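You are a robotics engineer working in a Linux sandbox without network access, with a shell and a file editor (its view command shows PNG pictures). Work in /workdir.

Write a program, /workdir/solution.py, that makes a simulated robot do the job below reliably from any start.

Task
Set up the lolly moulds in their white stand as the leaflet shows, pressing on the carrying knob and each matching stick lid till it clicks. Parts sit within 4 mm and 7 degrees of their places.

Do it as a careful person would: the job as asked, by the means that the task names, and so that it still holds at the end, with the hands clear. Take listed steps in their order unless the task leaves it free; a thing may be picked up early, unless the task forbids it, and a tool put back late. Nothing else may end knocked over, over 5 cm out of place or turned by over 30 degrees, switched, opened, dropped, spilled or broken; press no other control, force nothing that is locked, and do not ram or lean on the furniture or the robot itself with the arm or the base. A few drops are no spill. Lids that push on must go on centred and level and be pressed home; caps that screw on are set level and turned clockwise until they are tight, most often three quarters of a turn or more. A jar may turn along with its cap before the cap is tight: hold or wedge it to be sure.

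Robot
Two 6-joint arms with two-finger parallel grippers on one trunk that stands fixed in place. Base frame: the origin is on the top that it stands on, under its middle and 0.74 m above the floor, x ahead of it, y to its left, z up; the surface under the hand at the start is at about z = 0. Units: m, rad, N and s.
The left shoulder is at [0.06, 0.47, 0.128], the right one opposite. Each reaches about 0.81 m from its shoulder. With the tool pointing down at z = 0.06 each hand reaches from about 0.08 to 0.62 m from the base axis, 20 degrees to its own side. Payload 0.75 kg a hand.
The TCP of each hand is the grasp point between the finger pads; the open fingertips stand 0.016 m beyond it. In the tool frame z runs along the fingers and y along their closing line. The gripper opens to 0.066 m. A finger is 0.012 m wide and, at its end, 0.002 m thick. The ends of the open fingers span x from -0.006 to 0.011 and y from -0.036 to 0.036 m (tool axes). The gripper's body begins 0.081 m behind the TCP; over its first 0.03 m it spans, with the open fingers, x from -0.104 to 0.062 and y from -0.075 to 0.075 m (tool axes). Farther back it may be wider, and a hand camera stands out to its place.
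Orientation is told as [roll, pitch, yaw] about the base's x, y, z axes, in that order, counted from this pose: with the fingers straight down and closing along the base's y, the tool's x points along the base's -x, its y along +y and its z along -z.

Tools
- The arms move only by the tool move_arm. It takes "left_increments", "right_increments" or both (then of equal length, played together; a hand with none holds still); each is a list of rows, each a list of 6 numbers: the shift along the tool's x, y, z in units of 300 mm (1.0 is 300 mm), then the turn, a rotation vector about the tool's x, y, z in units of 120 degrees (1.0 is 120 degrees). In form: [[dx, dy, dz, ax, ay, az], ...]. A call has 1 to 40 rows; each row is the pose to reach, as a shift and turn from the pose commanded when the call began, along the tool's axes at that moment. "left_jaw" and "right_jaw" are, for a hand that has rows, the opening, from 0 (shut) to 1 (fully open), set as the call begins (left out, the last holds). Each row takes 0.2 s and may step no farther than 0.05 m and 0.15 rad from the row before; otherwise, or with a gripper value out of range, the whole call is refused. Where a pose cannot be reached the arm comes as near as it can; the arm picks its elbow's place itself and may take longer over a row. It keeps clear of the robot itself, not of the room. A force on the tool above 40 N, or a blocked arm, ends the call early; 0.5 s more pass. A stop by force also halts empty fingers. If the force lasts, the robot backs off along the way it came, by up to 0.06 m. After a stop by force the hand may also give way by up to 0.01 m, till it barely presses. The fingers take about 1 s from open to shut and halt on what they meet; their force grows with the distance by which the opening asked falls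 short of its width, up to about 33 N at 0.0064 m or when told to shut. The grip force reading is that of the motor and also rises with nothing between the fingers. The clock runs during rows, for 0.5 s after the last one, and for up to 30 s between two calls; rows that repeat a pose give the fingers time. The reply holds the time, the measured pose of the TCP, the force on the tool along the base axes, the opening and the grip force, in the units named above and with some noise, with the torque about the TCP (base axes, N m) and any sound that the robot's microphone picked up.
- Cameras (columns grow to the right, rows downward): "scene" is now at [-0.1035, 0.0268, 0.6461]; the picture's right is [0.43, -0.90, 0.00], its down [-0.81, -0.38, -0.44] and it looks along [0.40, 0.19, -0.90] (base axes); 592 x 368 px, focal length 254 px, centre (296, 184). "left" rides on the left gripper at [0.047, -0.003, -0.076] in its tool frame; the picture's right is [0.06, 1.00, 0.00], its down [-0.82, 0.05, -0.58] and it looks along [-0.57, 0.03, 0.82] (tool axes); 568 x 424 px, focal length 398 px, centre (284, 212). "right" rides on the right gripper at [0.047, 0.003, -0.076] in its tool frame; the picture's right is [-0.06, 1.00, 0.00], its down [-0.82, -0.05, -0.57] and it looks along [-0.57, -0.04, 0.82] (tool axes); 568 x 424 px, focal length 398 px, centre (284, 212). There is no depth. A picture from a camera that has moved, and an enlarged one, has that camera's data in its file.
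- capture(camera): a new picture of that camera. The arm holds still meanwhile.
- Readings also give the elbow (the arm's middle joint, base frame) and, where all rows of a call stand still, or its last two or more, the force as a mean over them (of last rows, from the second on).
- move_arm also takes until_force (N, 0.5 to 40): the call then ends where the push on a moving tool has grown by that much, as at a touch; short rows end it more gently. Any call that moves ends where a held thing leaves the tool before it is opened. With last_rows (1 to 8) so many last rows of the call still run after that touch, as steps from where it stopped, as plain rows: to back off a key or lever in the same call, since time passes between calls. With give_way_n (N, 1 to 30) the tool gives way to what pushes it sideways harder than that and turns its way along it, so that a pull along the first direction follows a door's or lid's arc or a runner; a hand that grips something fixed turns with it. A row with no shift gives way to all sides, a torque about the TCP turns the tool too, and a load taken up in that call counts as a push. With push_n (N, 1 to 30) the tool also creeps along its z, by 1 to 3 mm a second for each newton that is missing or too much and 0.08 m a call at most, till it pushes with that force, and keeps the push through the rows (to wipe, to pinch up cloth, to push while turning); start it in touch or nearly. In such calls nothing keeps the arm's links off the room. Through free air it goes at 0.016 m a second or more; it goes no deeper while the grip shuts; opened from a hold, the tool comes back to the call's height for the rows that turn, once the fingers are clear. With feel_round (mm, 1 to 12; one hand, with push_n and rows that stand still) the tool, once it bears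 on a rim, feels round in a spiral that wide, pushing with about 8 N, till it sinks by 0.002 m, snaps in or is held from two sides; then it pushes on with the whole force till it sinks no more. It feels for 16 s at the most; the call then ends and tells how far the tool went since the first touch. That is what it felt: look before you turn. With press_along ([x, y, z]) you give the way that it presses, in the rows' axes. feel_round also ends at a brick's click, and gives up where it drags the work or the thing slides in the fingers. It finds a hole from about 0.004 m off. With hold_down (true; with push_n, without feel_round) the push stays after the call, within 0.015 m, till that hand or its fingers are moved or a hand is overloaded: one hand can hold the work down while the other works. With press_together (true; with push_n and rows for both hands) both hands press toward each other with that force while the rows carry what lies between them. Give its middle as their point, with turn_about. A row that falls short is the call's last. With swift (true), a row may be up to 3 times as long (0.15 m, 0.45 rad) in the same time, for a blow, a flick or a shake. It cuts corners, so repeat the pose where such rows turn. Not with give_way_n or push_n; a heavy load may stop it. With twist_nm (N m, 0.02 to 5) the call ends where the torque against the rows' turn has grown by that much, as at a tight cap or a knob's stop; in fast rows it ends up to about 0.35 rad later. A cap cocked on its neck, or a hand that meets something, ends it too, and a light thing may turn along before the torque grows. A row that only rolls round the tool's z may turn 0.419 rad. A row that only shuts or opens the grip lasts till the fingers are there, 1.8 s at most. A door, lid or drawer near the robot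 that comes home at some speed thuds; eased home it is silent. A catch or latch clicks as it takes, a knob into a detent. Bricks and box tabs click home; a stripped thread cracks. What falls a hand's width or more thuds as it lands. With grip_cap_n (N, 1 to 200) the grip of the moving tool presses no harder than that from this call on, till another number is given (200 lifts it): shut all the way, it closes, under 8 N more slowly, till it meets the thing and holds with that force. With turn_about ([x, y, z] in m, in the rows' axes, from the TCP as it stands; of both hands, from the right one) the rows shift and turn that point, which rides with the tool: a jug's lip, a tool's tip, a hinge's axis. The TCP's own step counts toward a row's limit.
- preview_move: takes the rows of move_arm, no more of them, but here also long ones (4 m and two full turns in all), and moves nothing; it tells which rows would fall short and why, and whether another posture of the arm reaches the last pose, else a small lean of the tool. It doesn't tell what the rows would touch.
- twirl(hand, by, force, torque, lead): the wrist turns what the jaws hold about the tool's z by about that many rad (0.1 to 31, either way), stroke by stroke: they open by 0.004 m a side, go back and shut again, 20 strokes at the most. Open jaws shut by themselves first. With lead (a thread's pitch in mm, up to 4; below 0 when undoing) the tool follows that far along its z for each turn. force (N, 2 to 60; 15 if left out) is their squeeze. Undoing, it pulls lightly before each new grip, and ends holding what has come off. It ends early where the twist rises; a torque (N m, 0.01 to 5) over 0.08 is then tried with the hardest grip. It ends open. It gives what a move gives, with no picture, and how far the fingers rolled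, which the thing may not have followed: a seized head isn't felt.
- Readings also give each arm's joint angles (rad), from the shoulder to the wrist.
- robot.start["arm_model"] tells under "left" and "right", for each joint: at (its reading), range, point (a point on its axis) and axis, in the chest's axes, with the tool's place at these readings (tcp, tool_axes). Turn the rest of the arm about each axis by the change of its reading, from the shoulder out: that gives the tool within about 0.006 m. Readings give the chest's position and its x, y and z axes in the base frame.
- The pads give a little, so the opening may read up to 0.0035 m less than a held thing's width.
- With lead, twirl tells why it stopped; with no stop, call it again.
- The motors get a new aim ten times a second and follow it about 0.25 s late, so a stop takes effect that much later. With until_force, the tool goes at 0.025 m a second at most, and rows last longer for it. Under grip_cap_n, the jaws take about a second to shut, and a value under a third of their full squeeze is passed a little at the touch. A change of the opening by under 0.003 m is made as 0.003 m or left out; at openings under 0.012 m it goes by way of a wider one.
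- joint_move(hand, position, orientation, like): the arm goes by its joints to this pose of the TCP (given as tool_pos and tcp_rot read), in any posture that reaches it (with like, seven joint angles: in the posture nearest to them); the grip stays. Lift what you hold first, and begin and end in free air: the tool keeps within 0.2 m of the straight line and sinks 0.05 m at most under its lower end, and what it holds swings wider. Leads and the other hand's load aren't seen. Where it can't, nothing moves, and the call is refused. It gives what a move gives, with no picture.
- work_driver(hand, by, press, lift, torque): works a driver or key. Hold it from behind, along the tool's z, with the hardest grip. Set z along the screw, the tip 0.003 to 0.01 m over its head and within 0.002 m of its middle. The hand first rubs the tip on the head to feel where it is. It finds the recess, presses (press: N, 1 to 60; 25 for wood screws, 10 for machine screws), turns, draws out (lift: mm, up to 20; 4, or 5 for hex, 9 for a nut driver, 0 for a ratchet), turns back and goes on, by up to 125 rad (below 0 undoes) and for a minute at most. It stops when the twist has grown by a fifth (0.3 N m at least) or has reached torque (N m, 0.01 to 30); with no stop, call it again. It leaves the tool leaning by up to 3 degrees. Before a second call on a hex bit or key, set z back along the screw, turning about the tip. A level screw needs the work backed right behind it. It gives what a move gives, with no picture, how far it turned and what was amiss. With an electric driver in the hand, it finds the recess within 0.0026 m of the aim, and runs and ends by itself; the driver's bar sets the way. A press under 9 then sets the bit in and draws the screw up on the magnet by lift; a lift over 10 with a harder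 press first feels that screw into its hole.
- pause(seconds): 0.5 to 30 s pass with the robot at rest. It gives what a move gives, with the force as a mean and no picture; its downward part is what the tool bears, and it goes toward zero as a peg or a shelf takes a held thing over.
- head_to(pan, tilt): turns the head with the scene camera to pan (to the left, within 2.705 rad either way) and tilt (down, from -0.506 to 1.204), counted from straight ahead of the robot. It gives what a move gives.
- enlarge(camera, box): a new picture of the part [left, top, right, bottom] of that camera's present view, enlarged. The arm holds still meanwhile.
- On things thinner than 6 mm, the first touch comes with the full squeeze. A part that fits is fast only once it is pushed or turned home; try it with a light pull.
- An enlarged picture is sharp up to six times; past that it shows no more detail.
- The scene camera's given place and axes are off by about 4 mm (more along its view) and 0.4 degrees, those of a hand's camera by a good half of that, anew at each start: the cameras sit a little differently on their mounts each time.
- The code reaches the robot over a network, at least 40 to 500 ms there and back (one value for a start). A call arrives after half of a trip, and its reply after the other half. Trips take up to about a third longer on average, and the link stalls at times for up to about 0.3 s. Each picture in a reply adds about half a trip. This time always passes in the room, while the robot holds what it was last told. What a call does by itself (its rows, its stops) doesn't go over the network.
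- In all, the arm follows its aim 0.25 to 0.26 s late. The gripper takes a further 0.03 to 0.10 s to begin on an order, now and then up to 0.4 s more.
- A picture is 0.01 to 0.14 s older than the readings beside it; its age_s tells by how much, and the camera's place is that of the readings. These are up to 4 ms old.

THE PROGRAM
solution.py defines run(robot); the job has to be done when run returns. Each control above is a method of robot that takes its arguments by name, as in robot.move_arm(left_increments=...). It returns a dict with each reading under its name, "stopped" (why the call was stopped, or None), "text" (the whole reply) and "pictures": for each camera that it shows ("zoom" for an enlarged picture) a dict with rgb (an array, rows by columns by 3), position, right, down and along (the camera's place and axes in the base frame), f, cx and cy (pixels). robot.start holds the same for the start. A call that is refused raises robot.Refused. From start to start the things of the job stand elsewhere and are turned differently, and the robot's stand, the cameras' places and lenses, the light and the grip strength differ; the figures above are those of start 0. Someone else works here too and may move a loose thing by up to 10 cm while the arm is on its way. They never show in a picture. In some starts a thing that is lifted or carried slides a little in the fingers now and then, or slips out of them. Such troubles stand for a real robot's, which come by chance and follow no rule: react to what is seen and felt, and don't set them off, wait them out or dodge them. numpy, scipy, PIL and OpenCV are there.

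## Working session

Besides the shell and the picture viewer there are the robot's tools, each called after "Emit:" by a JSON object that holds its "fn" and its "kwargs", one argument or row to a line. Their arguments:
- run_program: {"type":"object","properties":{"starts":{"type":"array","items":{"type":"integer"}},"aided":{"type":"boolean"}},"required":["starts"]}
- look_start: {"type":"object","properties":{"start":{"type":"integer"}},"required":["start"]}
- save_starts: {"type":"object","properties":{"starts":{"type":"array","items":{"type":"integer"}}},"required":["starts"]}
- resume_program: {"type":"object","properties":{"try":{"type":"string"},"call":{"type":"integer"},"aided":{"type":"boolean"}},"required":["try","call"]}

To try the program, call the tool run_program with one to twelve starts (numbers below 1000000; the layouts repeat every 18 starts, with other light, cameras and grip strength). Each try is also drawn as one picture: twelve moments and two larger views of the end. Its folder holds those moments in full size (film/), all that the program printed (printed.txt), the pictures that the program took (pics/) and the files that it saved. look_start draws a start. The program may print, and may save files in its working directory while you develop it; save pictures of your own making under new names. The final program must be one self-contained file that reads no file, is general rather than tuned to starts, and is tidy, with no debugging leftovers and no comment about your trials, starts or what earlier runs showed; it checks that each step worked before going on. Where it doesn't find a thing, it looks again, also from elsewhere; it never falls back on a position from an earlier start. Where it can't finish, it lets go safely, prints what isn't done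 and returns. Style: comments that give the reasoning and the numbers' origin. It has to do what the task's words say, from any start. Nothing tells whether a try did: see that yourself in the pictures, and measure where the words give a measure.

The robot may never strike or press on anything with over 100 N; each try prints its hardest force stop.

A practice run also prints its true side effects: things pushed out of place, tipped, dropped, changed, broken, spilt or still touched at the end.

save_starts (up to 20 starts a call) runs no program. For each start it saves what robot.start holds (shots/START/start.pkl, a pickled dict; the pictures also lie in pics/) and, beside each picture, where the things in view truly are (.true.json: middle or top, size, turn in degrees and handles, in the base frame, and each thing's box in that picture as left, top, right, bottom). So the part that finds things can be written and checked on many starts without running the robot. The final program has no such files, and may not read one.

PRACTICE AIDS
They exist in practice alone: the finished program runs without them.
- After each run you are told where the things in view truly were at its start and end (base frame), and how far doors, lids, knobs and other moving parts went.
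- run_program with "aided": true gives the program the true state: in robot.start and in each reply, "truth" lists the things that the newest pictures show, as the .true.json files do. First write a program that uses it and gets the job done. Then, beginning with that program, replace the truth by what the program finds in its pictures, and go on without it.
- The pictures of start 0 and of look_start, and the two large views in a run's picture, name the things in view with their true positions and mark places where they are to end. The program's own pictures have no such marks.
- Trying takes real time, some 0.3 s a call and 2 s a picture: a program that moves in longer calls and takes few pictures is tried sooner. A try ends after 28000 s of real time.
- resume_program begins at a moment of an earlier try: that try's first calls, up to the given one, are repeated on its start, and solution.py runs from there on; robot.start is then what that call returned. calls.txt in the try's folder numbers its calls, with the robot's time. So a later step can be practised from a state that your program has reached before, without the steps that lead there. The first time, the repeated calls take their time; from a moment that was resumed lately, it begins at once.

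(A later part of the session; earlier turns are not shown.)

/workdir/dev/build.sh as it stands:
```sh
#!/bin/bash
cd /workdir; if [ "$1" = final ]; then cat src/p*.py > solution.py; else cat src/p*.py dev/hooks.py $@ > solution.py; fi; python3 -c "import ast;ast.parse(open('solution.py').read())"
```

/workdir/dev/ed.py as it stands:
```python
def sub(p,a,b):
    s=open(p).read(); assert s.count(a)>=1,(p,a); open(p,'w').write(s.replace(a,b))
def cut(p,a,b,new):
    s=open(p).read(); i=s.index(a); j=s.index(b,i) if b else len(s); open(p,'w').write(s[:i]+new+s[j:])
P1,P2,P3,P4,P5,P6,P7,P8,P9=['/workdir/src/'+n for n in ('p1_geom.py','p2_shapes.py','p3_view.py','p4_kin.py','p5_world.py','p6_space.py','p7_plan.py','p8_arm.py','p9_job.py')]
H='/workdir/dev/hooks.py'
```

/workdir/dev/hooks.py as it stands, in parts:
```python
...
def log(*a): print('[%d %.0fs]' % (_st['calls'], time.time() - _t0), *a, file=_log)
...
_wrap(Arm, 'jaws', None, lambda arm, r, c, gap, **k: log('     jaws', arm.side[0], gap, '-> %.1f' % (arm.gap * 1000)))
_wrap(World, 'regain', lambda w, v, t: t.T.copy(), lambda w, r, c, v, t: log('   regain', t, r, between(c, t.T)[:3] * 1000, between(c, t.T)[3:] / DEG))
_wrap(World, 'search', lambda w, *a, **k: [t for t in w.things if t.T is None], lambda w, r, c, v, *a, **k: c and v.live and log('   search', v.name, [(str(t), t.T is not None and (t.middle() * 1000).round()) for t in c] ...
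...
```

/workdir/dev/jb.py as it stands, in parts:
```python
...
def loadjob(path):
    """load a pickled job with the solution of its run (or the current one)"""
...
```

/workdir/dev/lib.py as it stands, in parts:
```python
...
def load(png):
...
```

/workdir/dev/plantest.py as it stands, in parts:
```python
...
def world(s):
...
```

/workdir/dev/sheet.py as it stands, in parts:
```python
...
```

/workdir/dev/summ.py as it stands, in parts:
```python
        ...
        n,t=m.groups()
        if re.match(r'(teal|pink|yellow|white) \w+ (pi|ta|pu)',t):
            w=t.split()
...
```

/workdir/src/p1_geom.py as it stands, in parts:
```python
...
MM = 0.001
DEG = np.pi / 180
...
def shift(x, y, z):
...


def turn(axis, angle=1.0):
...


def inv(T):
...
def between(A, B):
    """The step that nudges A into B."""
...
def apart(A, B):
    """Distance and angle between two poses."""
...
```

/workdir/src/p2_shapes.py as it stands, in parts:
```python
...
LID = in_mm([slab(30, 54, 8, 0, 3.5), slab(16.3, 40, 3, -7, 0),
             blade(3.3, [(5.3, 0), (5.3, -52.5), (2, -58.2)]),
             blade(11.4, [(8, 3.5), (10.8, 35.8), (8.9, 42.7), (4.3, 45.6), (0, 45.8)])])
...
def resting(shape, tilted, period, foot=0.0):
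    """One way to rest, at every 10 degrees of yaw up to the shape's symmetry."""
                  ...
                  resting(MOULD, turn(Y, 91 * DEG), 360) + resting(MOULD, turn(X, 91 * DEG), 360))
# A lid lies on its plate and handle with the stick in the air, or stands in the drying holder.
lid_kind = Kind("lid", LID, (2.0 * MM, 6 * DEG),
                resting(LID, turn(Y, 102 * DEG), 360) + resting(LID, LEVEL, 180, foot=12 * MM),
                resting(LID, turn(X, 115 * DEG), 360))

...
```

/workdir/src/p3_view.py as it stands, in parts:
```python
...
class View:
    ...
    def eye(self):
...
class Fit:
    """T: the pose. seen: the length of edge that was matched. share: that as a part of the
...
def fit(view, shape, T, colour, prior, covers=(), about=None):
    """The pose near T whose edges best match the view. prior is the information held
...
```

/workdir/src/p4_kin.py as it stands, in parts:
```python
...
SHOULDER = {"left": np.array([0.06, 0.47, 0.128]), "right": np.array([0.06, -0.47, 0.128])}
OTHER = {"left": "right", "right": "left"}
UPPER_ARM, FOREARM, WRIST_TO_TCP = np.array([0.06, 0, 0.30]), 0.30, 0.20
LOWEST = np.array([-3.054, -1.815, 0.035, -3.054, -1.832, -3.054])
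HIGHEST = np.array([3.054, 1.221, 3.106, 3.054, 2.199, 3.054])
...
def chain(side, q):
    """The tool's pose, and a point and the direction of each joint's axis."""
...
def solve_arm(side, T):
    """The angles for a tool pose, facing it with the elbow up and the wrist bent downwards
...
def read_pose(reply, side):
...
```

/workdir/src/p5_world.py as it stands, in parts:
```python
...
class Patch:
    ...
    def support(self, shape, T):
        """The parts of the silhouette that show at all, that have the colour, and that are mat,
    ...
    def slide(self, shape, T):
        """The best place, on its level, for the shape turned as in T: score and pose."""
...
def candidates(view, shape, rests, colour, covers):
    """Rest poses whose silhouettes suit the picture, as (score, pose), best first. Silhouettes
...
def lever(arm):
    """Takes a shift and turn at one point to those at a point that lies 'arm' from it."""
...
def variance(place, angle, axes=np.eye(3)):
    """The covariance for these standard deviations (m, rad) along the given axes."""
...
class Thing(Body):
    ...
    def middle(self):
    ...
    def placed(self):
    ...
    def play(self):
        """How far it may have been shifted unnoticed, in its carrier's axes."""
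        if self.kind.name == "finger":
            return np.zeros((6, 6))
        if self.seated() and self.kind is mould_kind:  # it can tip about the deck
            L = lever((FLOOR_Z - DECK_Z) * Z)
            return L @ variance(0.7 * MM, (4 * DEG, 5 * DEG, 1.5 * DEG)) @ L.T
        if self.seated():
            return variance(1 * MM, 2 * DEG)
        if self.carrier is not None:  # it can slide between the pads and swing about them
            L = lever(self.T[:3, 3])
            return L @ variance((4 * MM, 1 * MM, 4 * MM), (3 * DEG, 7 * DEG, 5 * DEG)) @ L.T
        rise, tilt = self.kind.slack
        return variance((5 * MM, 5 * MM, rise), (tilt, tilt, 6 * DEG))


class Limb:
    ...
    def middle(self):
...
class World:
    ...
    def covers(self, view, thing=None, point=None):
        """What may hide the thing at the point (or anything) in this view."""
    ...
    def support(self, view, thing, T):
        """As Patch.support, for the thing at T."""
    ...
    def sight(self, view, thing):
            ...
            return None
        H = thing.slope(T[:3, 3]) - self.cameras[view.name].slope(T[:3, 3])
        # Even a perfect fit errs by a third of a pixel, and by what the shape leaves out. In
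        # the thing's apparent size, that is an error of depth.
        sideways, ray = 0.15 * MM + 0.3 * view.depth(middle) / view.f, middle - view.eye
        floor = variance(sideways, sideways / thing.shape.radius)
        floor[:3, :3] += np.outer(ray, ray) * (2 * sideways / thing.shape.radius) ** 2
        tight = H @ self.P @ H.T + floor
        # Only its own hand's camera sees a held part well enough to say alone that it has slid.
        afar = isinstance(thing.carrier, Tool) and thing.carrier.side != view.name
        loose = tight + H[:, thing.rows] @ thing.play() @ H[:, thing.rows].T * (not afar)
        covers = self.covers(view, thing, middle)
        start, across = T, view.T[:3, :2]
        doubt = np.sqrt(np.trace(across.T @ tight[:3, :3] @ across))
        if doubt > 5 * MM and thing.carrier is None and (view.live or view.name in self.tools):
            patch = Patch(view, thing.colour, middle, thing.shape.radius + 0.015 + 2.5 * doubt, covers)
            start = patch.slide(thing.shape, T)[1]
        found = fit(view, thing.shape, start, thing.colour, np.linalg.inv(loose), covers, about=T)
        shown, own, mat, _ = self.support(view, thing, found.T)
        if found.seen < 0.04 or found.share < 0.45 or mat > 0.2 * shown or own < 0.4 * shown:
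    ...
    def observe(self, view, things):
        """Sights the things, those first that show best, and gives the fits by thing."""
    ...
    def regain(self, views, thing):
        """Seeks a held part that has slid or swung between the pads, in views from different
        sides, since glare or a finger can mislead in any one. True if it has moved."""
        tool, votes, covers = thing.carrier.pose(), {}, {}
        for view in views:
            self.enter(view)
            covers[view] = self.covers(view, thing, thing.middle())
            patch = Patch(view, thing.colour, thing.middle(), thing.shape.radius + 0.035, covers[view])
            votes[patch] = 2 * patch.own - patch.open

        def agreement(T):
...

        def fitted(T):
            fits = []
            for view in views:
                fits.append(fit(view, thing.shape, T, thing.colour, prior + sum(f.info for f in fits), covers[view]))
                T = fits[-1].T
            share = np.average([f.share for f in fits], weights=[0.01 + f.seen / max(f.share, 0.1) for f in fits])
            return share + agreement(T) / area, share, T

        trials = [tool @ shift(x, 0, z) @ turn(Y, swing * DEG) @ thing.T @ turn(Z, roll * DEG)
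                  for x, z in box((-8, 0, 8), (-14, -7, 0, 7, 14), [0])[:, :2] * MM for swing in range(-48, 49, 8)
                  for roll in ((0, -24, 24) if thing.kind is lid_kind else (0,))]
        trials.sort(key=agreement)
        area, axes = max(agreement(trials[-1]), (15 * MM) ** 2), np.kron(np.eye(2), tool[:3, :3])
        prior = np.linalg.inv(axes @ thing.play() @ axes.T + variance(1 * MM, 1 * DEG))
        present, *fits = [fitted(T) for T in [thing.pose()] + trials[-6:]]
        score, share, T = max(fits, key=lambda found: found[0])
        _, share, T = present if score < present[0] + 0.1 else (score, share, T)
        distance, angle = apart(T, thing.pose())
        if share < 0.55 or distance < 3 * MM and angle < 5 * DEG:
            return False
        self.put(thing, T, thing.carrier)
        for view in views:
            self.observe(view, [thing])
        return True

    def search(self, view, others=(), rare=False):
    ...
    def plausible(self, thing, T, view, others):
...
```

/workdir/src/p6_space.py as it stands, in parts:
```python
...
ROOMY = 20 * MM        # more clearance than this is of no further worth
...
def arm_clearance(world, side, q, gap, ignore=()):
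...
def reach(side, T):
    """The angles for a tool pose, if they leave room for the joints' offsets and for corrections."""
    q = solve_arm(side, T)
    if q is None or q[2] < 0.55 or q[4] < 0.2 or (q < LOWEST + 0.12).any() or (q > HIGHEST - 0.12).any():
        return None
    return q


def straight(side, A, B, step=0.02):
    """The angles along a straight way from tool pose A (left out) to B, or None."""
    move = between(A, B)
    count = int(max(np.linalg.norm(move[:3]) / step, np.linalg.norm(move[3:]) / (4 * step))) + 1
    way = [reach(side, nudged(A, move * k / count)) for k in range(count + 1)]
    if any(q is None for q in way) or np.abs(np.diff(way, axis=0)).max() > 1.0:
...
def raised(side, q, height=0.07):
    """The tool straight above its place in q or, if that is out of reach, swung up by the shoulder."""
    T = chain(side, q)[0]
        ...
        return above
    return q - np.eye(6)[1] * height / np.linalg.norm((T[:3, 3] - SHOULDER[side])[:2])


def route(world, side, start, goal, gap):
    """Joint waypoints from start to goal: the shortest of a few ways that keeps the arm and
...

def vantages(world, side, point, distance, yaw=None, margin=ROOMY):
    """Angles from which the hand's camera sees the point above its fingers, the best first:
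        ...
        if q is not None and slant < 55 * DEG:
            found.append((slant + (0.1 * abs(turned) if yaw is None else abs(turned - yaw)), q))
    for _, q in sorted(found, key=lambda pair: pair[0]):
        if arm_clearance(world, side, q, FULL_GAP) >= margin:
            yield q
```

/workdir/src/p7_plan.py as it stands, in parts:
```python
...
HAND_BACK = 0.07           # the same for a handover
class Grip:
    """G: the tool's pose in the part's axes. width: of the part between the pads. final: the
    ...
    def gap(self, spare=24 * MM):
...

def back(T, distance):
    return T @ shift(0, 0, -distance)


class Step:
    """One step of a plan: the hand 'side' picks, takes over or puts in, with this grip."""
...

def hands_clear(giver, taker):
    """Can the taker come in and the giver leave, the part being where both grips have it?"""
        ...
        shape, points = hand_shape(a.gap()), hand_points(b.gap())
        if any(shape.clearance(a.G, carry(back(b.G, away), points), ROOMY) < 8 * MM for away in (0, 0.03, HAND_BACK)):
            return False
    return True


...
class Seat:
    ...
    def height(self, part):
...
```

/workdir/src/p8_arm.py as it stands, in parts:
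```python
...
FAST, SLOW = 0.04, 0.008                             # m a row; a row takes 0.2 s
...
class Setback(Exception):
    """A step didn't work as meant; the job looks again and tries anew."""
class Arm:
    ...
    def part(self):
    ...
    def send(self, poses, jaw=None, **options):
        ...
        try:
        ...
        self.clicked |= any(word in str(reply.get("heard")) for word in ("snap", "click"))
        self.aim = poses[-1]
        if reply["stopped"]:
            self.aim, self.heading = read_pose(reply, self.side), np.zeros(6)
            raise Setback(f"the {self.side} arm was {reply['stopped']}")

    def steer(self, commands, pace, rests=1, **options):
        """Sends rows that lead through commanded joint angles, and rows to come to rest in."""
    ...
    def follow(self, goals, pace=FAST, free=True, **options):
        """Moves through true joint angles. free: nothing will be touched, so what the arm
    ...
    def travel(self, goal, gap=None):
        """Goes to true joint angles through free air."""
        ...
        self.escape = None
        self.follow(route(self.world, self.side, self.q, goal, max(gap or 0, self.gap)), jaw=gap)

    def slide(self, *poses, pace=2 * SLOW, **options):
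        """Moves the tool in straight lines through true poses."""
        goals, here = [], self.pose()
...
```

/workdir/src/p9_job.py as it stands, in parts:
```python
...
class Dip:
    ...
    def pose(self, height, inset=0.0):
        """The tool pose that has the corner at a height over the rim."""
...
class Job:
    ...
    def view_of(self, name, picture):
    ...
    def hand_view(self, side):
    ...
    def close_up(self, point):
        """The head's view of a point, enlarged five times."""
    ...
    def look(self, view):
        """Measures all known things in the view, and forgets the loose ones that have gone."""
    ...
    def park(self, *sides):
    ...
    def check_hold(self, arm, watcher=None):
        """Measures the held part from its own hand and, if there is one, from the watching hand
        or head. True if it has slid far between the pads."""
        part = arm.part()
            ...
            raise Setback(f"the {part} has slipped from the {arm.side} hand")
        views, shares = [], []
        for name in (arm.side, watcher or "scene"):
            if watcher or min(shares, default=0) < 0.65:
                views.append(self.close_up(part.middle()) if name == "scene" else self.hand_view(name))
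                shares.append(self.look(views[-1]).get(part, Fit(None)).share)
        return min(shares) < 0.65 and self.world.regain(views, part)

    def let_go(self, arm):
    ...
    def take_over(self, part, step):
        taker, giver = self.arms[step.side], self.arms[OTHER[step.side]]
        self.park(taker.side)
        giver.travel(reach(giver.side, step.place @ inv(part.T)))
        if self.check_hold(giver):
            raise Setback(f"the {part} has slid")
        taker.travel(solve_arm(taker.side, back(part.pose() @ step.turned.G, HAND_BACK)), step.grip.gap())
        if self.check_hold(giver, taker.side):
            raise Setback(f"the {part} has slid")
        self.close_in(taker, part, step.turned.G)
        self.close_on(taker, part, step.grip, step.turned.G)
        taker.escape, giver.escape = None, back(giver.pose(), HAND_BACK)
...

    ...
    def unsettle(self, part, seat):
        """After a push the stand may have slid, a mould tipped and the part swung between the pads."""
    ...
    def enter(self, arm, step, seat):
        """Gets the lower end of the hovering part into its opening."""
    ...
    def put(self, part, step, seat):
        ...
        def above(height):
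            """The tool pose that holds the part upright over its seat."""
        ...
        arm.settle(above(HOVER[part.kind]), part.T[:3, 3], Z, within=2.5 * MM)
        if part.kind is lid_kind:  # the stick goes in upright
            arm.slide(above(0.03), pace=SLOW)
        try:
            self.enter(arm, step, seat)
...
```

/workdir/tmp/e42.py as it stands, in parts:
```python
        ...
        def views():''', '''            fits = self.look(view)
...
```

```bash
cd /workdir && cat > tmp/e1.py <<'EOF'
import sys; sys.path[:0]=['dev']
from ed import *
sub(P8,'''        self.aim = poses[-1]
        if reply["stopped"]:
            self.aim, self.heading = read_pose(reply, self.side), np.zeros(6)
            raise Setback(f"the {self.side} arm was {reply['stopped']}")
''','''        self.aim = poses[-1]
        why = reply["stopped"] or next((key for key in reply if "out of reach" in key), None)
        if why:  # the robot's command then stays where the arm has got to
            self.aim, self.heading = read_pose(reply, self.side), np.zeros(6)
            raise Setback(f"a move of the {self.side} arm ended early ({why})")
''')
sub(P8,'''        self.follow(route(self.world, self.side, self.q, goal, max(gap or 0, self.gap)), jaw=gap)
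''','''        self.follow(route(self.world, self.side, self.q, goal, max(gap or 0, self.gap)), jaw=gap)
        if apart(self.pose(), chain(self.side, goal)[0])[0] > 0.03:
            raise Setback(f"the {self.side} arm hasn't arrived")
''')
sub(P6,'''    """The angles for a tool pose, if they leave room for the joints' offsets and for corrections."""
    q = solve_arm(side, T)
    if q is None or q[2] < 0.55 or q[4] < 0.2 or (q < LOWEST + 0.12).any() or (q > HIGHEST - 0.12).any():
        return None
    return q
''','''    """The angles for a tool pose, if they leave room for the joints' offsets and for corrections.
    A straight elbow or wrist, or a wrist over the waist's axis, would make the joints whirl."""
    q = solve_arm(side, T)
    if q is None or q[2] < 0.55 or q[4] < 0.2 or (q < LOWEST + 0.12).any() or (q > HIGHEST - 0.12).any():
        return None
    return q if np.linalg.norm((back(T, WRIST_TO_TCP)[:3, 3] - SHOULDER[side])[:2]) > 0.09 else None


def back(T, distance):
    """The tool pose T, drawn back along the fingers."""
    return T @ shift(0, 0, -distance)
''')
sub(P7,'''def back(T, distance):
    return T @ shift(0, 0, -distance)


''','')
sub(P6,'''    return q - np.eye(6)[1] * height / np.linalg.norm((T[:3, 3] - SHOULDER[side])[:2])
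''','''    swung = q[1] - height / np.linalg.norm((T[:3, 3] - SHOULDER[side])[:2])
    return np.r_[q[0], max(swung, min(q[1], -0.2)), q[2:]]  # no farther back, or the wrist nears the waist's axis
''')
sub(P5,'''        # Only its own hand's camera sees a held part well enough to say alone that it has slid.
        afar = isinstance(thing.carrier, Tool) and thing.carrier.side != view.name
        loose = tight + H[:, thing.rows] @ thing.play() @ H[:, thing.rows].T * (not afar)
''','''        # A glimpse from the head is too little to tell that a held part has slid.
        glimpse = isinstance(thing.carrier, Tool) and view.name == "scene" and self.support(view, thing, T).shown < 0.5
        loose = tight + H[:, thing.rows] @ thing.play() @ H[:, thing.rows].T * (not glimpse)
''')
sub(P5,'''            L = lever(self.T[:3, 3])
            return L @ variance((4 * MM, 1 * MM, 4 * MM), (3 * DEG, 7 * DEG, 5 * DEG)) @ L.T
''','''            L = lever(self.T[:3, 3])
            swing = (1.2, 7, 1.5) if self.kind is mould_kind else (3, 7, 5)  # flat walls lie square to them
            return L @ variance((4 * MM, 1 * MM, 4 * MM), np.array(swing) * DEG) @ L.T
''')
sub(P5,'''        def fitted(T):
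            fits = []''','''        def fitted(T, prior):
            fits = []''')
sub(P5,'''        prior = np.linalg.inv(axes @ thing.play() @ axes.T + variance(1 * MM, 1 * DEG))
        present, *fits = [fitted(T) for T in [thing.pose()] + trials[-6:]]
        score, share, T = max(fits, key=lambda found: found[0])
        _, share, T = present if score < present[0] + 0.1 else (score, share, T)
        distance, angle = apart(T, thing.pose())
        if share < 0.55 or distance < 3 * MM and angle < 5 * DEG:
            return False
        self.put(thing, T, thing.carrier)
        for view in views:
            self.observe(view, [thing])
        return True
''','''        tight = variance(1 * MM, 1 * DEG)
        loose = np.linalg.inv(axes @ thing.play() @ axes.T + tight)
        # A change has to explain clearly more than none, and a large one more than a small one.
        stayed, near = fitted(thing.pose(), np.linalg.inv(tight)), fitted(thing.pose(), loose)
        far = max((fitted(T, loose) for T in trials[-6:]), key=lambda found: found[0])
        score, share, T = far if far[0] > near[0] + 0.1 else near
        if share > 0.55 and score > stayed[0] + 0.1:
            self.put(thing, T, thing.carrier)
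            for view in views:
                self.observe(view, [thing])
''')
sub(P5,'''sides, since glare or a finger can mislead in any one. True if it has moved."""''','''sides, since glare or a finger can mislead in any one."""''')
sub(P9,'''        or head. True if it has slid far between the pads."""''','''        or head. If it shows less well than it should, it may have slid far between the pads."""''')
sub(P9,'''        views, shares = [], []
        for name in (arm.side, watcher or "scene"):
            if watcher or min(shares, default=0) < 0.65:
                views.append(self.close_up(part.middle()) if name == "scene" else self.hand_view(name))
                shares.append(self.look(views[-1]).get(part, Fit(None)).share)
        return min(shares) < 0.65 and self.world.regain(views, part)
''','''        views, amiss = [], False
        for name in (arm.side, watcher or "scene"):
            if watcher or amiss or not views:
                views.append(self.close_up(part.middle()) if name == "scene" else self.hand_view(name))
                if self.look(views[-1]).get(part, Fit(None)).share < 0.65:
                    amiss |= name == arm.side or self.world.support(views[-1], part, part.pose()).shown > 0.3
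        if amiss:
            self.world.regain(views, part)
''')
sub(P9,'''        if self.check_hold(giver):
            raise Setback(f"the {part} has slid")
        taker.travel(solve_arm(taker.side, back(part.pose() @ step.turned.G, HAND_BACK)), step.grip.gap())
        if self.check_hold(giver, taker.side):
            raise Setback(f"the {part} has slid")
''','''        check(None)
        taker.travel(solve_arm(taker.side, back(part.pose() @ step.turned.G, HAND_BACK)), step.grip.gap())
        check(taker.side)
''')
sub(P9,'''        taker, giver = self.arms[step.side], self.arms[OTHER[step.side]]
        self.park(taker.side)
''','''        taker, giver = self.arms[step.side], self.arms[OTHER[step.side]]

        def check(watcher):
            self.check_hold(giver, watcher)
            if not (hands_clear(Grip(inv(part.T), giver.grip.width), step.turned, 4 * MM)
                    and apart(part.pose() @ step.turned.G, step.place @ step.turned.G)[1] < 20 * DEG):
                raise Setback(f"the {part} has slid")

        self.park(taker.side)
''')
sub(P7,'''def hands_clear(giver, taker):''','''def hands_clear(giver, taker, margin=8 * MM):''')
sub(P7,'''points), ROOMY) < 8 * MM for away''','''points), ROOMY) < margin for away''')
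sub(H,'''log('   regain', t, r, between''','''log('   regain', t, not np.allclose(c, t.T), between''')
EOF
python3 tmp/e1.py && dev/build.sh && grep -n "SETBACK\|LAY\|search" runs/023_start30/log.txt | tail -32 | cut -c1-200
```

```text
773:[919 1142s] SETBACK the pink lid isn't where it was
775:[923 1145s]    search scene [('pink lid', array([ 288., -266.,   16.]))]
779:[925 1150s] SETBACK the pink lid has been moved
787:[935 1161s] SETBACK the pink lid has gone
790:[940 1164s]    search scene [('pink lid', array([ 288., -266.,   17.]))]
794:[942 1169s] SETBACK the pink lid has been moved
838:[985 1233s] SETBACK the left arm was stopped in row 9 (left hand): the force on the tool passed its limit at 46 N (the readings are from after the stop); the commanded pose is now the measured one
852:[997 1247s] SETBACK the left arm was stopped in row 9 (left hand): the force on the tool passed its limit at 45 N (the readings are from after the stop); the commanded pose is now the measured one
860:[1003 1252s] SETBACK the white stand isn't where it was
864:[1009 1258s]    search scene [('white stand', False)]
867:[1014 1269s]    search scene [('white stand', array([280.,  -5.,  34.]))]
868:[1014 1269s] LAY pink lid
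874:[1022 1280s]    search scene [('pink lid', False)]
877:[1027 1284s]    search scene [('pink lid', False)]
879:[1028 1286s]    search scene [('pink lid', False)]
881:[1029 1286s]    search scene [('pink lid', False)]
883:[1030 1287s]    search scene [('pink lid', False)]
885:[1031 1288s]    search scene [('pink lid', False)]
886:[1031 1288s] SETBACK no pink lid is to be seen
888:[1035 1291s]    search scene [('pink lid', False)]
890:[1039 1293s]    search scene [('pink lid', False)]
892:[1040 1294s]    search scene [('pink lid', False)]
894:[1041 1295s]    search scene [('pink lid', False)]
896:[1042 1296s]    search scene [('pink lid', False)]
898:[1043 1297s]    search scene [('pink lid', False)]
899:[1043 1297s] SETBACK no pink lid is to be seen
901:[1047 1299s]    search scene [('pink lid', False)]
903:[1051 1302s]    search scene [('pink lid', False)]
905:[1052 1303s]    search scene [('pink lid', False)]
907:[1053 1304s]    search scene [('pink lid', False)]
909:[1054 1305s]    search scene [('pink lid', False)]
911:[1055 1306s]    search scene [('pink lid', False)]
```

```bash
cd /workdir && cat dev/jb.py dev/sh.sh dev/span.sh; ls runs/023_start30/ | grep -v "^[os][0-9]" | tail -30; cat src/p3_view.py | sed -n 1,95p
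```

```text
import sys,os,pickle
def loadjob(path):
    """load a pickled job with the solution of its run (or the current one)"""
    import types
    src=open('/workdir/solution.py').read().replace("open('log.txt', 'w', buffering=1)","sys.stdout").replace('import pickle, time, traceback','import pickle, time, traceback, sys')
    m=types.ModuleType('sol'); sys.modules['sol']=m; exec(compile(src,'solution.py','exec'),m.__dict__); m.DUMP=False
    class R: start=pickle.load(open('/workdir/shots/0/start.pkl','rb')); Refused=RuntimeError
    m._objs['robot']=R()
    return m,m._U(open(path,'rb')).load()
#!/bin/bash
# sh.sh RUN cols scale n1 n2 ... : sheet of overlays by call number
cd /workdir; r=$1; c=$2; s=$3; shift 3; f=""; for n in "$@"; do f="$f $(ls runs/$r/o$(printf %03d $n)_*.jpg | head -1)"; done; python3 dev/sheet.py $c $s $f
#!/bin/bash
awk -F'[][ ]' -v a=$2 -v b=$3 '$2>=a && $2<=b' /workdir/runs/$1/log.txt | sed -E 's/ [0-9]+s\]/]/; s/ +/ /g; s/\[ /[/g; s/ \]/]/g' | cut -c1-140
j0679.pkl
j0691.pkl
j0705.pkl
j0756.pkl
j0771.pkl
j0784.pkl
j0807.pkl
j0820.pkl
j0834.pkl
j0861.pkl
j0880.pkl
j0888.pkl
j0911.pkl
j0919.pkl
j0925.pkl
j0936.pkl
j0942.pkl
j0961.pkl
j0975.pkl
j0988.pkl
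j1000.pkl
j1005.pkl
j1018.pkl
j1031.pkl
j1043.pkl
log.txt
pics
printed.txt
solution.py
survey.pkl


# --------------------------------------------------------------------------------------
# Pictures: colour classes, and fitting a shape's edges to them
# --------------------------------------------------------------------------------------

def ramp(x, zero, one):
    return np.clip((x - zero) / (one - zero), 0, 1)


def sample(image, uv):
    """The image at picture points (pixel k has its middle at k + 0.5)."""
    uv = (np.asarray(uv) - 0.5).astype(np.float32)
    flat = uv.reshape(-1, uv.shape[-2], 2)
    got = cv2.remap(image, flat[..., 0], flat[..., 1], cv2.INTER_LINEAR,
                    borderMode=cv2.BORDER_REPLICATE)
    return got.reshape(uv.shape[:-1] + image.shape[2:])


def camera_pose(picture):
    axes = np.c_[picture["right"], picture["down"], picture["along"]]
    return pose(Rotation.from_matrix(axes).as_matrix(), picture["position"])


def colour_ratios(rgb):
    """The logs of red and of blue over green, and green. The 6 keeps grain in the dark from
    looking like colour."""
    logs = np.log(rgb + 6.0)
    return logs[..., 0] - logs[..., 1], logs[..., 2] - logs[..., 1], rgb[..., 1]


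def mat_tone(picture):
    """The commonest colour on the top in the head's picture: that of the mat which covers it."""
    view = View(picture, "scene", (0, 0, 100))
    x, y, _ = view.on_level(np.indices(view.size).T, 0.0).transpose(2, 0, 1)
    tones = np.dstack(colour_ratios(view.rgb))[(np.abs(x - 0.3) < 0.2) & (np.abs(y - 0.1) < 0.42)]
    alike = [(np.abs(tones - tone) < (0.04, 0.06, 0.2 * tone[2])).all(1) for tone in tones[::len(tones) // 200]]
    return np.median(tones[max(alike, key=np.sum)], axis=0)


class View:
    """A picture with its camera. The mat serves as the grey card against colour casts: tone is
    its colour_ratios as they are expected, and last as this camera last saw them."""

    def __init__(self, picture, name, tone, last=None):
        self.name, self.T = name, camera_pose(picture)
        self.f, self.centre = picture["f"], np.array([picture["cx"], picture["cy"]])
        self.rgb = cv2.GaussianBlur(picture["rgb"].astype(np.float32), (0, 0), 0.7)
        self.size = np.array(self.rgb.shape[1::-1])
        red, blue, green = colour_ratios(self.rgb)
        lit = (green > 0.6 * tone[2]) & (green < 1.7 * tone[2])
        for _ in range(2):
            r, b = red - tone[0], blue - tone[1]
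            mat = lit & (r > -0.18) & (r < 0.1) & (np.abs(b) < 0.2) & (r + b < 0.12)  # not white in shadow
            if mat.mean() < 0.12:
                tone = tone if last is None else last
                break
            tone = [float(np.median(channel[mat])) for channel in (red, blue, green)]
        self.tone = tone
        # Log colour ratios against white; the mat lies at (-0.16, -0.12) from it.
        self.red, self.blue = red - tone[0] - 0.16, blue - tone[1] - 0.12
        self.light = self.rgb.max(2) / tone[2]
        self.maps = {}

    @property
    def eye(self):
        return self.T[:3, 3]

    def colour(self, name):
        """How surely each pixel has this colour, from 0 to 1. The limits lie in the gaps
        between the clusters that the things form in the plane of the two ratios."""
        if name not in self.maps:
            r, b, v = self.red, self.blue, self.light
            yellow_side = 0.14 - 0.12 * b - r
            shaded = self.name != "scene"  # a hand casts its shadow on what its camera sees
            rule = {
                "pink": lambda: ramp(r, 0.10, 0.22) * ramp(b, -0.10, -0.02) * ramp(v, 0.35, 0.5),
                "teal": lambda: ramp(r, -0.25, -0.38) * ramp(b, -0.40, -0.28),
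                "yellow": lambda: ramp(b, -0.38, -0.58) * ramp(yellow_side, -0.03, 0.03),
                "wood": lambda: ramp(r, 0.06, 0.14) * ramp(b, -0.08, -0.16)
                * np.maximum(ramp(yellow_side, 0.03, -0.03), ramp(b, -0.45, -0.3)),
                "white": lambda: ramp(np.abs(r), 0.17, 0.11) * ramp(np.abs(b), 0.24, 0.14)
                * np.maximum(ramp(v, 1.15, 1.6), shaded * ramp(v, 0.5, 0.8) * ramp(r, -0.1, -0.05)),
                "mat": lambda: ramp(np.abs(r + 0.16), 0.13, 0.08) * ramp(np.abs(b + 0.16), 0.24, 0.16)
                * ramp(v, 1.9, 1.6),
                "black": lambda: ramp(v, 0.85, 0.6) * ramp(r, -0.13, -0.07) * ramp(r, 0.35, 0.22)
                * ramp(b, -0.45, -0.3),
            }[name]
            self.maps[name] = rule().astype(np.float32)
        return self.maps[name]

    def depth(self, points):
        return (np.asarray(points) - self.eye) @ self.T[:3, 2]

    def project(self, points):
```

```bash
cd /workdir && dev/span.sh 023_start30 955 1032 | cut -c1-170 | grep -v "mv " ; dev/sh.sh 023_start30 2 0.55 1027 1028 982 977
```

```text
[959] jaws r 0 -> 9.9
[961] look right 2 wood holder: 0.57 MOVED [-0.8 6.4 -0.][0.2 0.1 1.2]; pink lid: 1.00 [-5.6 2. 0.4][1. -0.3 3.6]
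[961] pink lid taL(z17 w11 a0 c3.4) [311. -292. 101.]
[963] look right 3 S pink lid: 0.94 [-0.1 -0. 0.1][0.2 0.2 -0.1]
[965] look right 3 S pink lid: 0.97 [-0. -0. 0.1][0.1 0. -0.1]
[966] look left 2 S pink lid: 0.54 [-0.1 -0. 0.6][-0.1 -0.1 0.]
[966] regain pink lid False [0. 0. 0.] [0. 0. 0.]
[968] look left 1 pink lid: 0.62 [-0. 0.1 0.][-0.1 -0.1 0.1]
[971] jaws l 0 -> 11.1
[972] jaws r 0.035 -> 34.8
[974] look left 1 pink lid: 0.97 [7.1 0.2 -1.6][1. 4. 0.3]
[975] look right 8 S pink lid: unseen
[975] regain pink lid False [0. 0. 0.] [0. 0. 0.]
[975] pink lid puL(z16 w11 a4 c1.5) [275. 4. 242.]
[978] look left 1 pink lid: 0.97 [0.8 0. -0.6][0.4 0.9 0.3]
[979] look scene 4 wood holder: 1.00 MOVED [0.1 -6.2 -0.1][-1.6 -0. -1.7]; pink mould: 0.58 MOVED [-3.1 1.2 -0.][1.8 4.9 -0.8]; pink lid: un
[981] look left 1 pink lid: 0.99 [0.2 -0. -0.2][0.1 0.3 0.3]
[982] look scene 3 S pink lid: unseen
[982] regain pink lid False [0. 0. 0.] [0. 0. 0.]
[985] reply stopped in row 9 (left hand): the force on the tool passed its limit at 46 N (the readings are from after the stop); the command
[985] SETBACK the left arm was stopped in row 9 (left hand): the force on the tool passed its limit at 46 N (the readings are from after the
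[986] jaws l 0 -> 11.1
[988] look left 1 pink lid: 1.00 [0.1 -0. -0.2][0.2 -0. 0.]
[988] pink lid puL(z16 w11 a5 c1.9) [209. 32. 167.]
[990] look left 1 pink lid: 0.96 [0.1 0. -0.1][0.1 0.1 -0.]
[991] look scene 3 pink lid: unseen
[993] look left 1 pink lid: 0.95 [0.1 0. -0.][0.1 0. -0.]
[994] look scene 3 S pink lid: unseen
[994] regain pink lid False [0. 0. 0.] [0. 0. 0.]
[997] reply stopped in row 9 (left hand): the force on the tool passed its limit at 45 N (the readings are from after the stop); the command
[997] SETBACK the left arm was stopped in row 9 (left hand): the force on the tool passed its limit at 45 N (the readings are from after the
[998] jaws l 0 -> 11.1
[1000] look left 1 pink lid: 0.94 [0.1 0. -0.][0.1 -0.1 -0.]
[1000] pink lid puL(z16 w11 a5 c2.0) [210. 33. 165.]
[1002] look left 1 pink lid: 0.97 [0. 0. -0.][0. -0.1 -0.]
[1003] look scene 2 pink lid: unseen
[1003] SETBACK the white stand isn't where it was
[1004] jaws l 0 -> 11.1
[1005] look left 1 pink lid: 0.97 [0. 0. -0.][0. -0.1 -0.]
[1009] look scene 1 pink lid: unseen
[1009] search scene [('white stand', False)]
[1014] look scene 2 pink lid: 0.98 [-0.2 0. -0.7][-0.1 -1.5 -0.1]
[1014] search scene [('white stand', array([280., -5., 34.]))]
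[1014] LAY pink lid
[1017] jaws l 0.025 -> 25.2
[1022] look scene 9 S teal lid: 0.99 MOVED [-0.1 -1.4 -0.9][4.4 0.9 1.1]
[1022] search scene [('pink lid', False)]
[1027] look scene 9 S 
[1027] search scene [('pink lid', False)]
[1028] look scene 0 
[1028] search scene [('pink lid', False)]
[1029] look scene 0 
[1029] search scene [('pink lid', False)]
[1030] look scene 9 S pink mould: 0.82 MOVED [5.9 -0.1 0.2][0.5 -7.6 -0.7]
[1030] search scene [('pink lid', False)]
[1031] look scene 1 
[1031] search scene [('pink lid', False)]
[1031] SETBACK no pink lid is to be seenls: cannot access 'runs/023_start30/o977_*.jpg': No such file or directory
```

View /workdir/tmp/a.png

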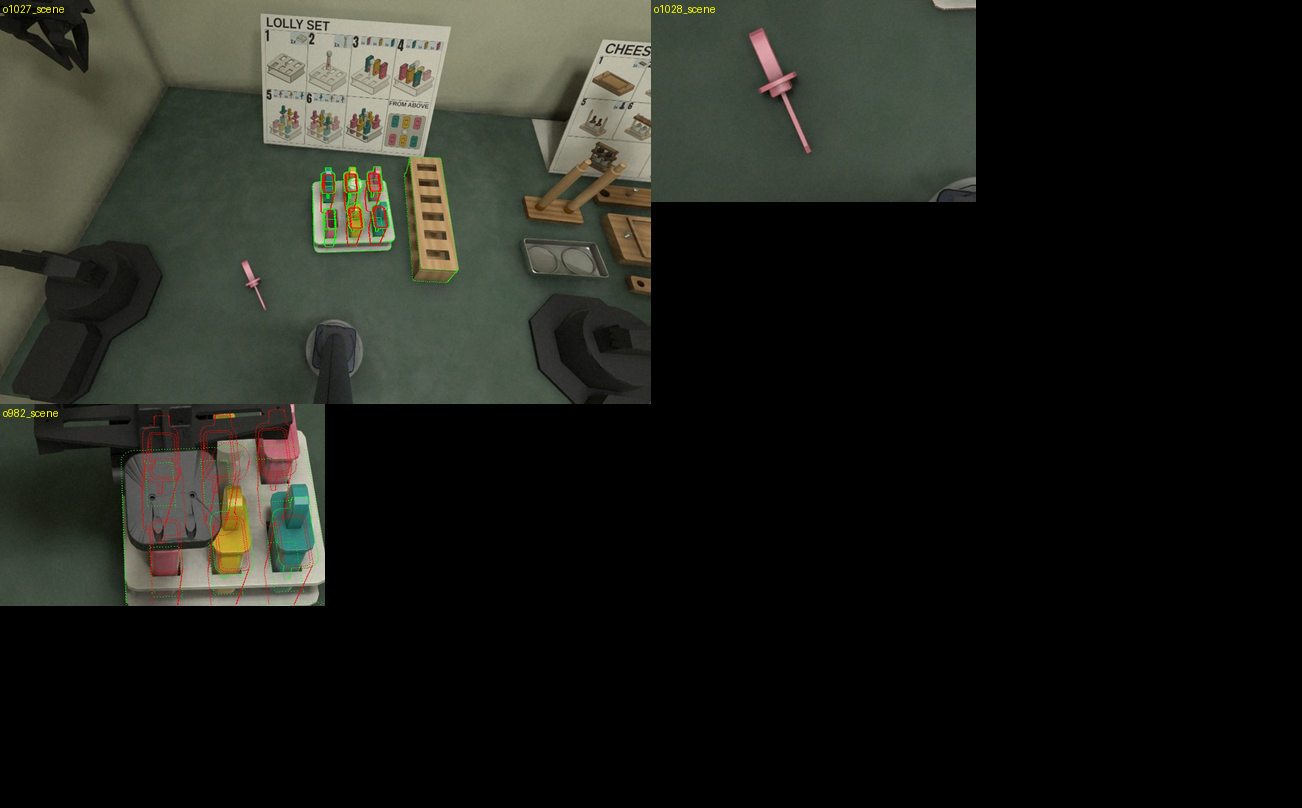

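```bash
cd /workdir && cat dev/rep.py; cat > tmp/t1.py <<'EOF'
import sys; sys.path[:0]=['dev']
from jb import *
import numpy as np, cv2
m,job=loadjob('runs/023_start30/j1031.pkl')
w=job.world
for s in w.tools: print(s, w.tools[s].offset/m.DEG, w.tools[s].read, m.between(w.mounts[s], w.cameras[s].T)*[1000,1000,1000,57,57,57])
print(w.cameras['scene'].T[:3,3]*1000)
for t in w.things: print(t, t.placed() and (t.middle()*1000).round())
p=np.array([0.099,0.169,0])
for side in w.tools:
    print(side,[m.arm_clearance(w,side,q,m.FULL_GAP) for q in list(m.vantages(w,side,p,0.33,0,margin=-1))[:6]])
d=pickle.load(open('runs/023_start30/s1028.pkl','rb'))
pic={**d['pic'],'rgb':cv2.imdecode(d['pic']['rgb'],1)}
v=job.view_of('scene',pic); w.enter(v)
k=m.lid_kind; th=w.things[-1] if w.things[-1].T is None else w.things[-2]
for sc,T in m.candidates(v,k.shape,k.rests+k.rare_rests,'pink',w.covers(v))[:6]:
    f=m.fit(v,k.shape,T,'pink',np.linalg.inv(th.play()),[])
    print(round(sc,2),T[:3,3]*1000,T[2,:3],round(f.share,2),np.array(w.support(v,th,f.T))*100,f.T[2,:3]*100, w.plausible(th,f.T,v,()))
EOF
OMP_NUM_THREADS=1 python3 tmp/t1.py
```

```text
import sys; sys.path[:0]=['dev']
from lib import *
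_start=pickle.load(open('/workdir/shots/0/start.pkl','rb'))
def state(f):
    D=pickle.load(open(f,'rb')); W=World(_start); S=D['world']; W.P=S['P'].astype(float); W.mounts=S['mounts']
    for b,(T,c) in zip(W.bodies,S['bodies']): b.T=T; b.carrier=None if c is None else W.bodies[c]
    for s,(r,o) in S['tools'].items(): W.tools[s].read=r; W.tools[s].offset=o
    pic=dict(D['pic']); pic['rgb']=cv2.imdecode(pic['rgb'],1); v=View(pic,D['name'],D['tone'],D['tone']); v.live=True; v.read=D['read']; v.gap=D['gap']
    W.enter(v)
    return W,v,(W.things[D['part']] if D['part'] is not None else None)
def crop(W,v,part,things,k=3,r=70,at=None):
    im=canvas(v,k)
    for t in things:
        if t.T is not None: draw(v,t.shape,t.pose(),im,(0,255,0) if t is part else (255,0,0))
    u=(v.project(part.pose()[:3,3] if at is None else at)*k).astype(int); r*=k
    im=cv2.copyMakeBorder(im,r,r,r,r,0); u=np.clip(u,0,v.size*k)
    return im[u[1]:u[1]+2*r,u[0]:u[0]+2*r]
if __name__=='__main__':
    ims=[]
    for f in sys.argv[2:]:
        W,v,part=state(f'runs/{sys.argv[1]}/s{int(f):03d}.pkl'); W.observe(v,W.known()); ims.append(crop(W,v,part,[part,W.stand],r=55))
    save(ims,4)
left [ 0.   0.1 -0.8  0.7  1.3 -2.3] [-0.1 -0.3  1.4 -0.   1.9  0.1] [-1.4 -1.3 -1.8  0.1 -0.1  0.4]
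right [ 1.1 -0.5  1.1  0.2 -0.1 -1.2] [ 0.1 -0.2  1.4  0.   2.   0. ] [ 0.  -1.5 -0.9  0.   0.3  0.1]
[-90.9   6.  666.9]
white stand [280.  -5.  34.]
wood holder [ 296. -173.   34.]
white knob [280.  -5. 102.]
teal mould [246. -62.  49.]
teal mould [314.  53.  49.]
yellow mould [323.   2.  49.]
yellow mould [238. -12.  49.]
pink mould [331. -47.  48.]
pink mould [229.  38.  48.]
teal lid [315.  51.  85.]
teal lid [246. -62.  86.]
yellow lid [322.   3.  86.]
yellow lid [238. -13.  86.]
pink lid False
pink lid [331. -48.  85.]
left [np.float64(0.019000000000000003), np.float64(-0.07366102974753282), np.float64(0.019000000000000003), np.float64(0.019000000000000003), np.float64(-0.05636220536871102), np.float64(-0.05808432389889058)]
right [np.float64(0.019000000000000003), -0.004, np.float64(0.019000000000000003), np.float64(-0.0050000000000000044), np.float64(0.019000000000000003), -0.004]
0.26 [135.1 201.   26.1] [ 0.   0.9 -0.4] 0.28 [91.5 57.2 31.5  4.1] [  1.4  94.1 -33.8] True
```

```bash
cd /workdir && cat > tmp/e2.py <<'EOF'
import sys; sys.path[:0]=['dev']
from ed import *
sub(P6,'def vantages(world, side, point, distance, yaw=None, margin=ROOMY):','def vantages(world, side, point, distance, yaw):')
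sub(P6,'(0.1 * abs(turned) if yaw is None else abs(turned - yaw))','abs(turned - yaw)')
sub(P6,'FULL_GAP) >= margin:','FULL_GAP) > 0.015:')
sub(P2,'''# A lid lies on its plate and handle with the stick in the air, or stands in the drying holder.''','''# A lid lies on its plate and handle with the stick in the air, or stands in the drying holder.
# After a fall it may rest on its stick instead of its handle, and on an end of its plate.''')
sub(P2,'''                resting(LID, turn(X, 115 * DEG), 360))''','''                sum((resting(LID, turn(axis, tilt * DEG), 360) for axis, tilt in ((X, 113), (X, 67), (Y, 77))), []))''')
sub(P9,'''        if part.kind is lid_kind:  # the stick goes in upright
            arm.slide(above(0.03), pace=SLOW)
''','''        for height in (0.048, 0.03) if part.kind is lid_kind else ():  # first the stick's tip alone
            arm.slide(above(height), pace=SLOW)
            if seat.height(part) > height + 6 * MM:
                self.unsettle(part, seat)
                raise Setback(f"the stick of the {part} has met something")
''')
EOF
python3 tmp/e2.py; dev/build.sh; OMP_NUM_THREADS=1 python3 tmp/t1.py 2>&1 | tail -3 | cut -c1-200; sed -i 's/,0,margin=-1/,0/' tmp/t1.py;  OMP_NUM_THREADS=1 python3 tmp/t1.py | tail -6 | cut -c1-150
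cat > tmp/t2.py <<'EOF'
import sys,glob; sys.path[:0]=['dev']
from lib import *
for f in sorted(glob.glob('shots/*/start.pkl')):
    s=pickle.load(open(f,'rb'))
    for side in SHOULDER:
        q=solve_arm(side,read_pose(s,side)); j=np.array(s[side+'_joint angles'])[[0,1,3,4,5,6]]
        d=np.minimum(np.abs(q-j),np.abs(q+j)+10*np.array([0,1,1,0,1,0]))
        if d.max()>0.05 or reach(side,read_pose(s,side)) is None: print(f,side,q.round(2).tolist(),j.round(2).tolist(),s[side+'_tool_pos'])
EOF
OMP_NUM_THREADS=1 python3 tmp/t2.py; grep -h "SETBACK" runs/023_*/log.txt runs/019_*/log.txt | sed -E 's/.*SETBACK //; s/(teal|pink|yellow|white) //; s/(left|right) //; s/[0-9]+/N/g' | cut -c1-60 | sort | uniq -c | sort -rn
```

```text
    print(side,[m.arm_clearance(w,side,q,m.FULL_GAP) for q in list(m.vantages(w,side,p,0.33,0,margin=-1))[:6]])
                                                                   ~~~~~~~~~~^^^^^^^^^^^^^^^^^^^^^^^^^^^
TypeError: vantages() got an unexpected keyword argument 'margin'
pink lid False
pink lid [331. -48.  85.]
left [np.float64(0.019000000000000003), np.float64(0.019000000000000003), np.float64(0.019000000000000003), np.float64(0.019000000000000003), np.float
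right [np.float64(0.019000000000000003), np.float64(0.019000000000000003), np.float64(0.019000000000000003), np.float64(0.019000000000000003), np.floa
0.55 [101.5 175.9  25.4] [0.  0.9 0.4] 0.96 [100.   91.8   2.2   0. ] [ 3.  92.4 38.2] True
0.31 [135.1 201.   26.2] [ 0.   0.9 -0.4] 0.28 [90.4 56.9 30.7  4. ] [  3.   94.1 -33.6] True
shots/10/start.pkl right [0.97, 0.69, 0.52, 0.0, 1.96, 0.96] [0.97, 0.69, 0.52, 0.0, 1.96, 0.96] [0.3482, -0.0461, 0.2279]
shots/100/start.pkl right [0.98, 0.85, 0.23, 0.0, 2.09, 0.97] [0.98, 0.86, 0.21, 0.0, 2.1, 0.97] [0.3503, -0.0338, 0.2219]
shots/103/start.pkl right [0.98, 0.72, 0.47, 0.0, 1.98, 0.97] [0.98, 0.72, 0.46, 0.0, 1.98, 0.96] [0.3487, -0.0427, 0.2274]
shots/113/start.pkl right [1.1, 0.77, 0.22, 0.0, 2.18, 1.09] [1.1, 0.77, 0.22, 0.0, 2.18, 1.09] [0.2864, -0.0275, 0.2683]
shots/119/start.pkl right [0.97, 0.71, 0.47, 0.0, 1.98, 0.96] [0.98, 0.71, 0.48, 0.0, 1.98, 0.96] [0.349, -0.0435, 0.2278]
shots/131/start.pkl right [1.1, 0.75, 0.25, 0.0, 2.16, 1.09] [1.1, 0.75, 0.25, 0.0, 2.16, 1.09] [0.2865, -0.0282, 0.2688]
shots/140/start.pkl right [0.97, 0.68, 0.53, 0.0, 1.95, 0.96] [0.97, 0.69, 0.53, 0.0, 1.95, 0.96] [0.3478, -0.0465, 0.2279]
shots/155/start.pkl right [1.11, 0.69, 0.51, -0.0, 1.96, 1.1] [1.11, 0.69, 0.52, 0.0, 1.96, 1.1] [0.2873, -0.01, 0.228]
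shots/31/start.pkl right [1.11, 0.81, 0.2, 0.0, 2.16, 1.09] [1.1, 0.8, 0.2, 0.0, 2.16, 1.09] [0.2869, -0.017, 0.2543]
     52 the lid has slid
      4 the mould is stuck in its slot
      4 the lid has slipped from the hand
      4 the lid has been moved
      2 the lid isn't where it was
      2 the arm was stopped in row N (right hand): the force on the 
      2 the arm was stopped in row N (left hand): the force on the t
      2 something is in the way of the hand
      2 no lid is to be seen
      1 the stand isn't where it was
      1 the lid has gone
      1 the fingers shut to N mm on the knob
      1 the arm can't reach
```

```bash
cd /workdir && for r in runs/023_start30 runs/023_start26 runs/023_start21 ; do grep -B7 "SETBACK.*\(slipped\|stuck\)" $r/log.txt | sed -E 's/ [0-9]+s\]/]/; s/ +/ /g; s/\[ /[/g; s/ \]/]/g' | cut -c1-125 | grep -v "search\|^--"| head -42; echo; done
```

```text
[386] look left 6 S yellow mould: 0.82 [5.9 -2.5 -2.7][1.5 3.1 -0.9]
[387] look scene 5 S yellow mould: 0.94 [0.2 -0.2 -0.3][-0. 0.1 0.]
[387] ENTERED yellow mould 32 at [-7.6 9.3 41.7] tilt [2.9 2.] yaw 0.4
[388] mv l len 29 err [-6.8 -8. 25.6] 3.4deg F [-2.2 -3.1 23.4]
[389] look left 5 S yellow mould: 0.66 [2.1 1. -2.2][-1. 1.3 -0.3]
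[390] look scene 4 S yellow mould: unseen
[390] regain yellow mould True [1.8 1.5 -2.5] [-1.4 0.7 -0.]
[390] SETBACK the yellow mould is stuck in its slot
[465] look left 1 pink lid: 0.98 [0. 0.2 0.1][-0.1 -0. -0.]
[466] mv l len 57 err [-0.6 2.1 -2.2] 0.3deg F [-1.6 13.5 0.5]
[467] look left 1 pink lid: 0.74 [-0. 0.1 0.1][-0. -0. -0.]
[468] mv l len 5 err [0.6 -1.6 -0.6] 0.2deg F [0.7 -4.3 1.7]
[469] mv l len 30 err [-0.9 1.4 0.2] 0.2deg F [-2.4 15.1 0.5]
[470] jaws l 0 -> 6.9
[471] mv l len 110 err [1. 0.2 -1.4] 0.2deg F [1.9 -13.5 -0.3]
[471] SETBACK the pink lid has slipped from the left hand
[478] mv l len 44 err [1.6 -0.4 0.9] 0.1deg F [0.6 2.1 -0.4]
[479] look left 5 pink lid: 0.91 [0.3 0.4 1.4][-0.2 -0.3 0.2]
[480] mv l len 56 err [-1.4 1.2 -0.6] 0.7deg F [-0.5 13.3 -0.7]
[481] look left 2 pink lid: 0.91 [0. 0.2 0.1][-0.1 -0. -0.1]
[483] mv l len 33 err [0.4 -0.1 -0.1] 0.3deg F [-0.1 13.3 -0.1]
[484] jaws l 0 -> 8.1
[485] mv l len 90 err [-0.3 1.6 -2.3] 0.3deg F [0.2 -11.1 -1.2]
[485] SETBACK the pink lid has slipped from the left hand
[493] look left 1 pink lid: 0.86 [0.1 0.9 0.7][-1.2 -0.9 0.1]
[494] mv l len 56 err [0.9 -0.4 1.1] 0.2deg F [1.1 12.6 -0.6]
[495] look left 1 pink lid: 0.97 [0.1 0.5 0.4][0. -0.1 -0.]
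[497] mv l len 4 err [0.1 -0.6 0.5] 0.3deg F [0.6 5.8 1.]
[498] mv l len 31 err [-0.5 1.2 -0.2] 0.2deg F [1.4 12.9 1.5]
[499] jaws l 0 -> 9.6
[500] mv l len 90 err [0.4 0.5 -0.3] 0.3deg F [0.5 -13.3 -0.8]
[500] SETBACK the pink lid has slipped from the left hand

[650] mv r len 351 err [0.4 1.2 2.3] 0.4deg F [5.6 3.6 -0.4]
[651] look right 1 teal lid: 0.87 [-0.1 0. -0.][-0. -0. 0.]
[652] mv r len 59 err [1. -0.9 -0.9] 0.6deg F [1. 0.7 3.5]
[653] look right 1 teal lid: 0.97 [0. 0. -0.][0. -0.1 0.]
[655] mv r len 33 err [0.1 -2. -0.1] 0.3deg F [1.5 0.2 3.3]
[657] jaws r 0 -> 9.4
[658] mv r len 90 err [-0.2 0.3 -0.2] 0.9deg F [-0.7 0.3 -4.2]
[658] SETBACK the teal lid has slipped from the right hand

[301] RIGHT True [9.5 18.6 -3.9] -> [9.5 18.6 -3.9] n 0 at [2.6 5.5 40.1] tilt [-0.4 0.7] yaw -0.1 F [-3.5 8.9 0.3]
[302] look left 5 S yellow mould: 0.96 [-0.1 -0. 0.][0.1 -0.1 0.1]
[303] look scene 5 S yellow mould: 0.98 [0.1 -0.1 -0.1][0. -0. 0.]
[303] ENTERED yellow mould 16 at [2.9 5.5 40.3] tilt [-0.4 0.8] yaw -0.5
[304] mv l len 39 err [10. 2.1 26.2] 2.5deg F [-0.8 8.4 22.1]
[305] look left 4 S yellow mould: 0.75 MOVED [14.3 2.2 -7.][-1.8 10.3 0.1]
[306] look scene 5 S yellow mould: 0.86 [0.5 -0.5 -0.4][0.1 0.2 0.4]
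[306] SETBACK the yellow mould is stuck in its slot
[334] look scene 5 S yellow mould: unseen
[334] regain yellow mould True [2.2 -0.8 -1.5] [0.9 1. 0.2]
[334] ENTERED yellow mould 19 at [0.6 8.5 41.6] tilt [2.2 1.8] yaw -0.3
[335] mv l len 29 err [7.7 1.3 19.4] 1.9deg F [-0.5 8.2 17.9]
[336] look left 4 S yellow mould: 0.67 [7.9 1.6 -2.9][-0.7 6.5 1.5]
[337] look scene 4 S yellow mould: unseen
[337] regain yellow mould True [3.7 0.1 -3.1] [0.1 4.8 0.4]
[337] SETBACK the yellow mould is stuck in its slot
```

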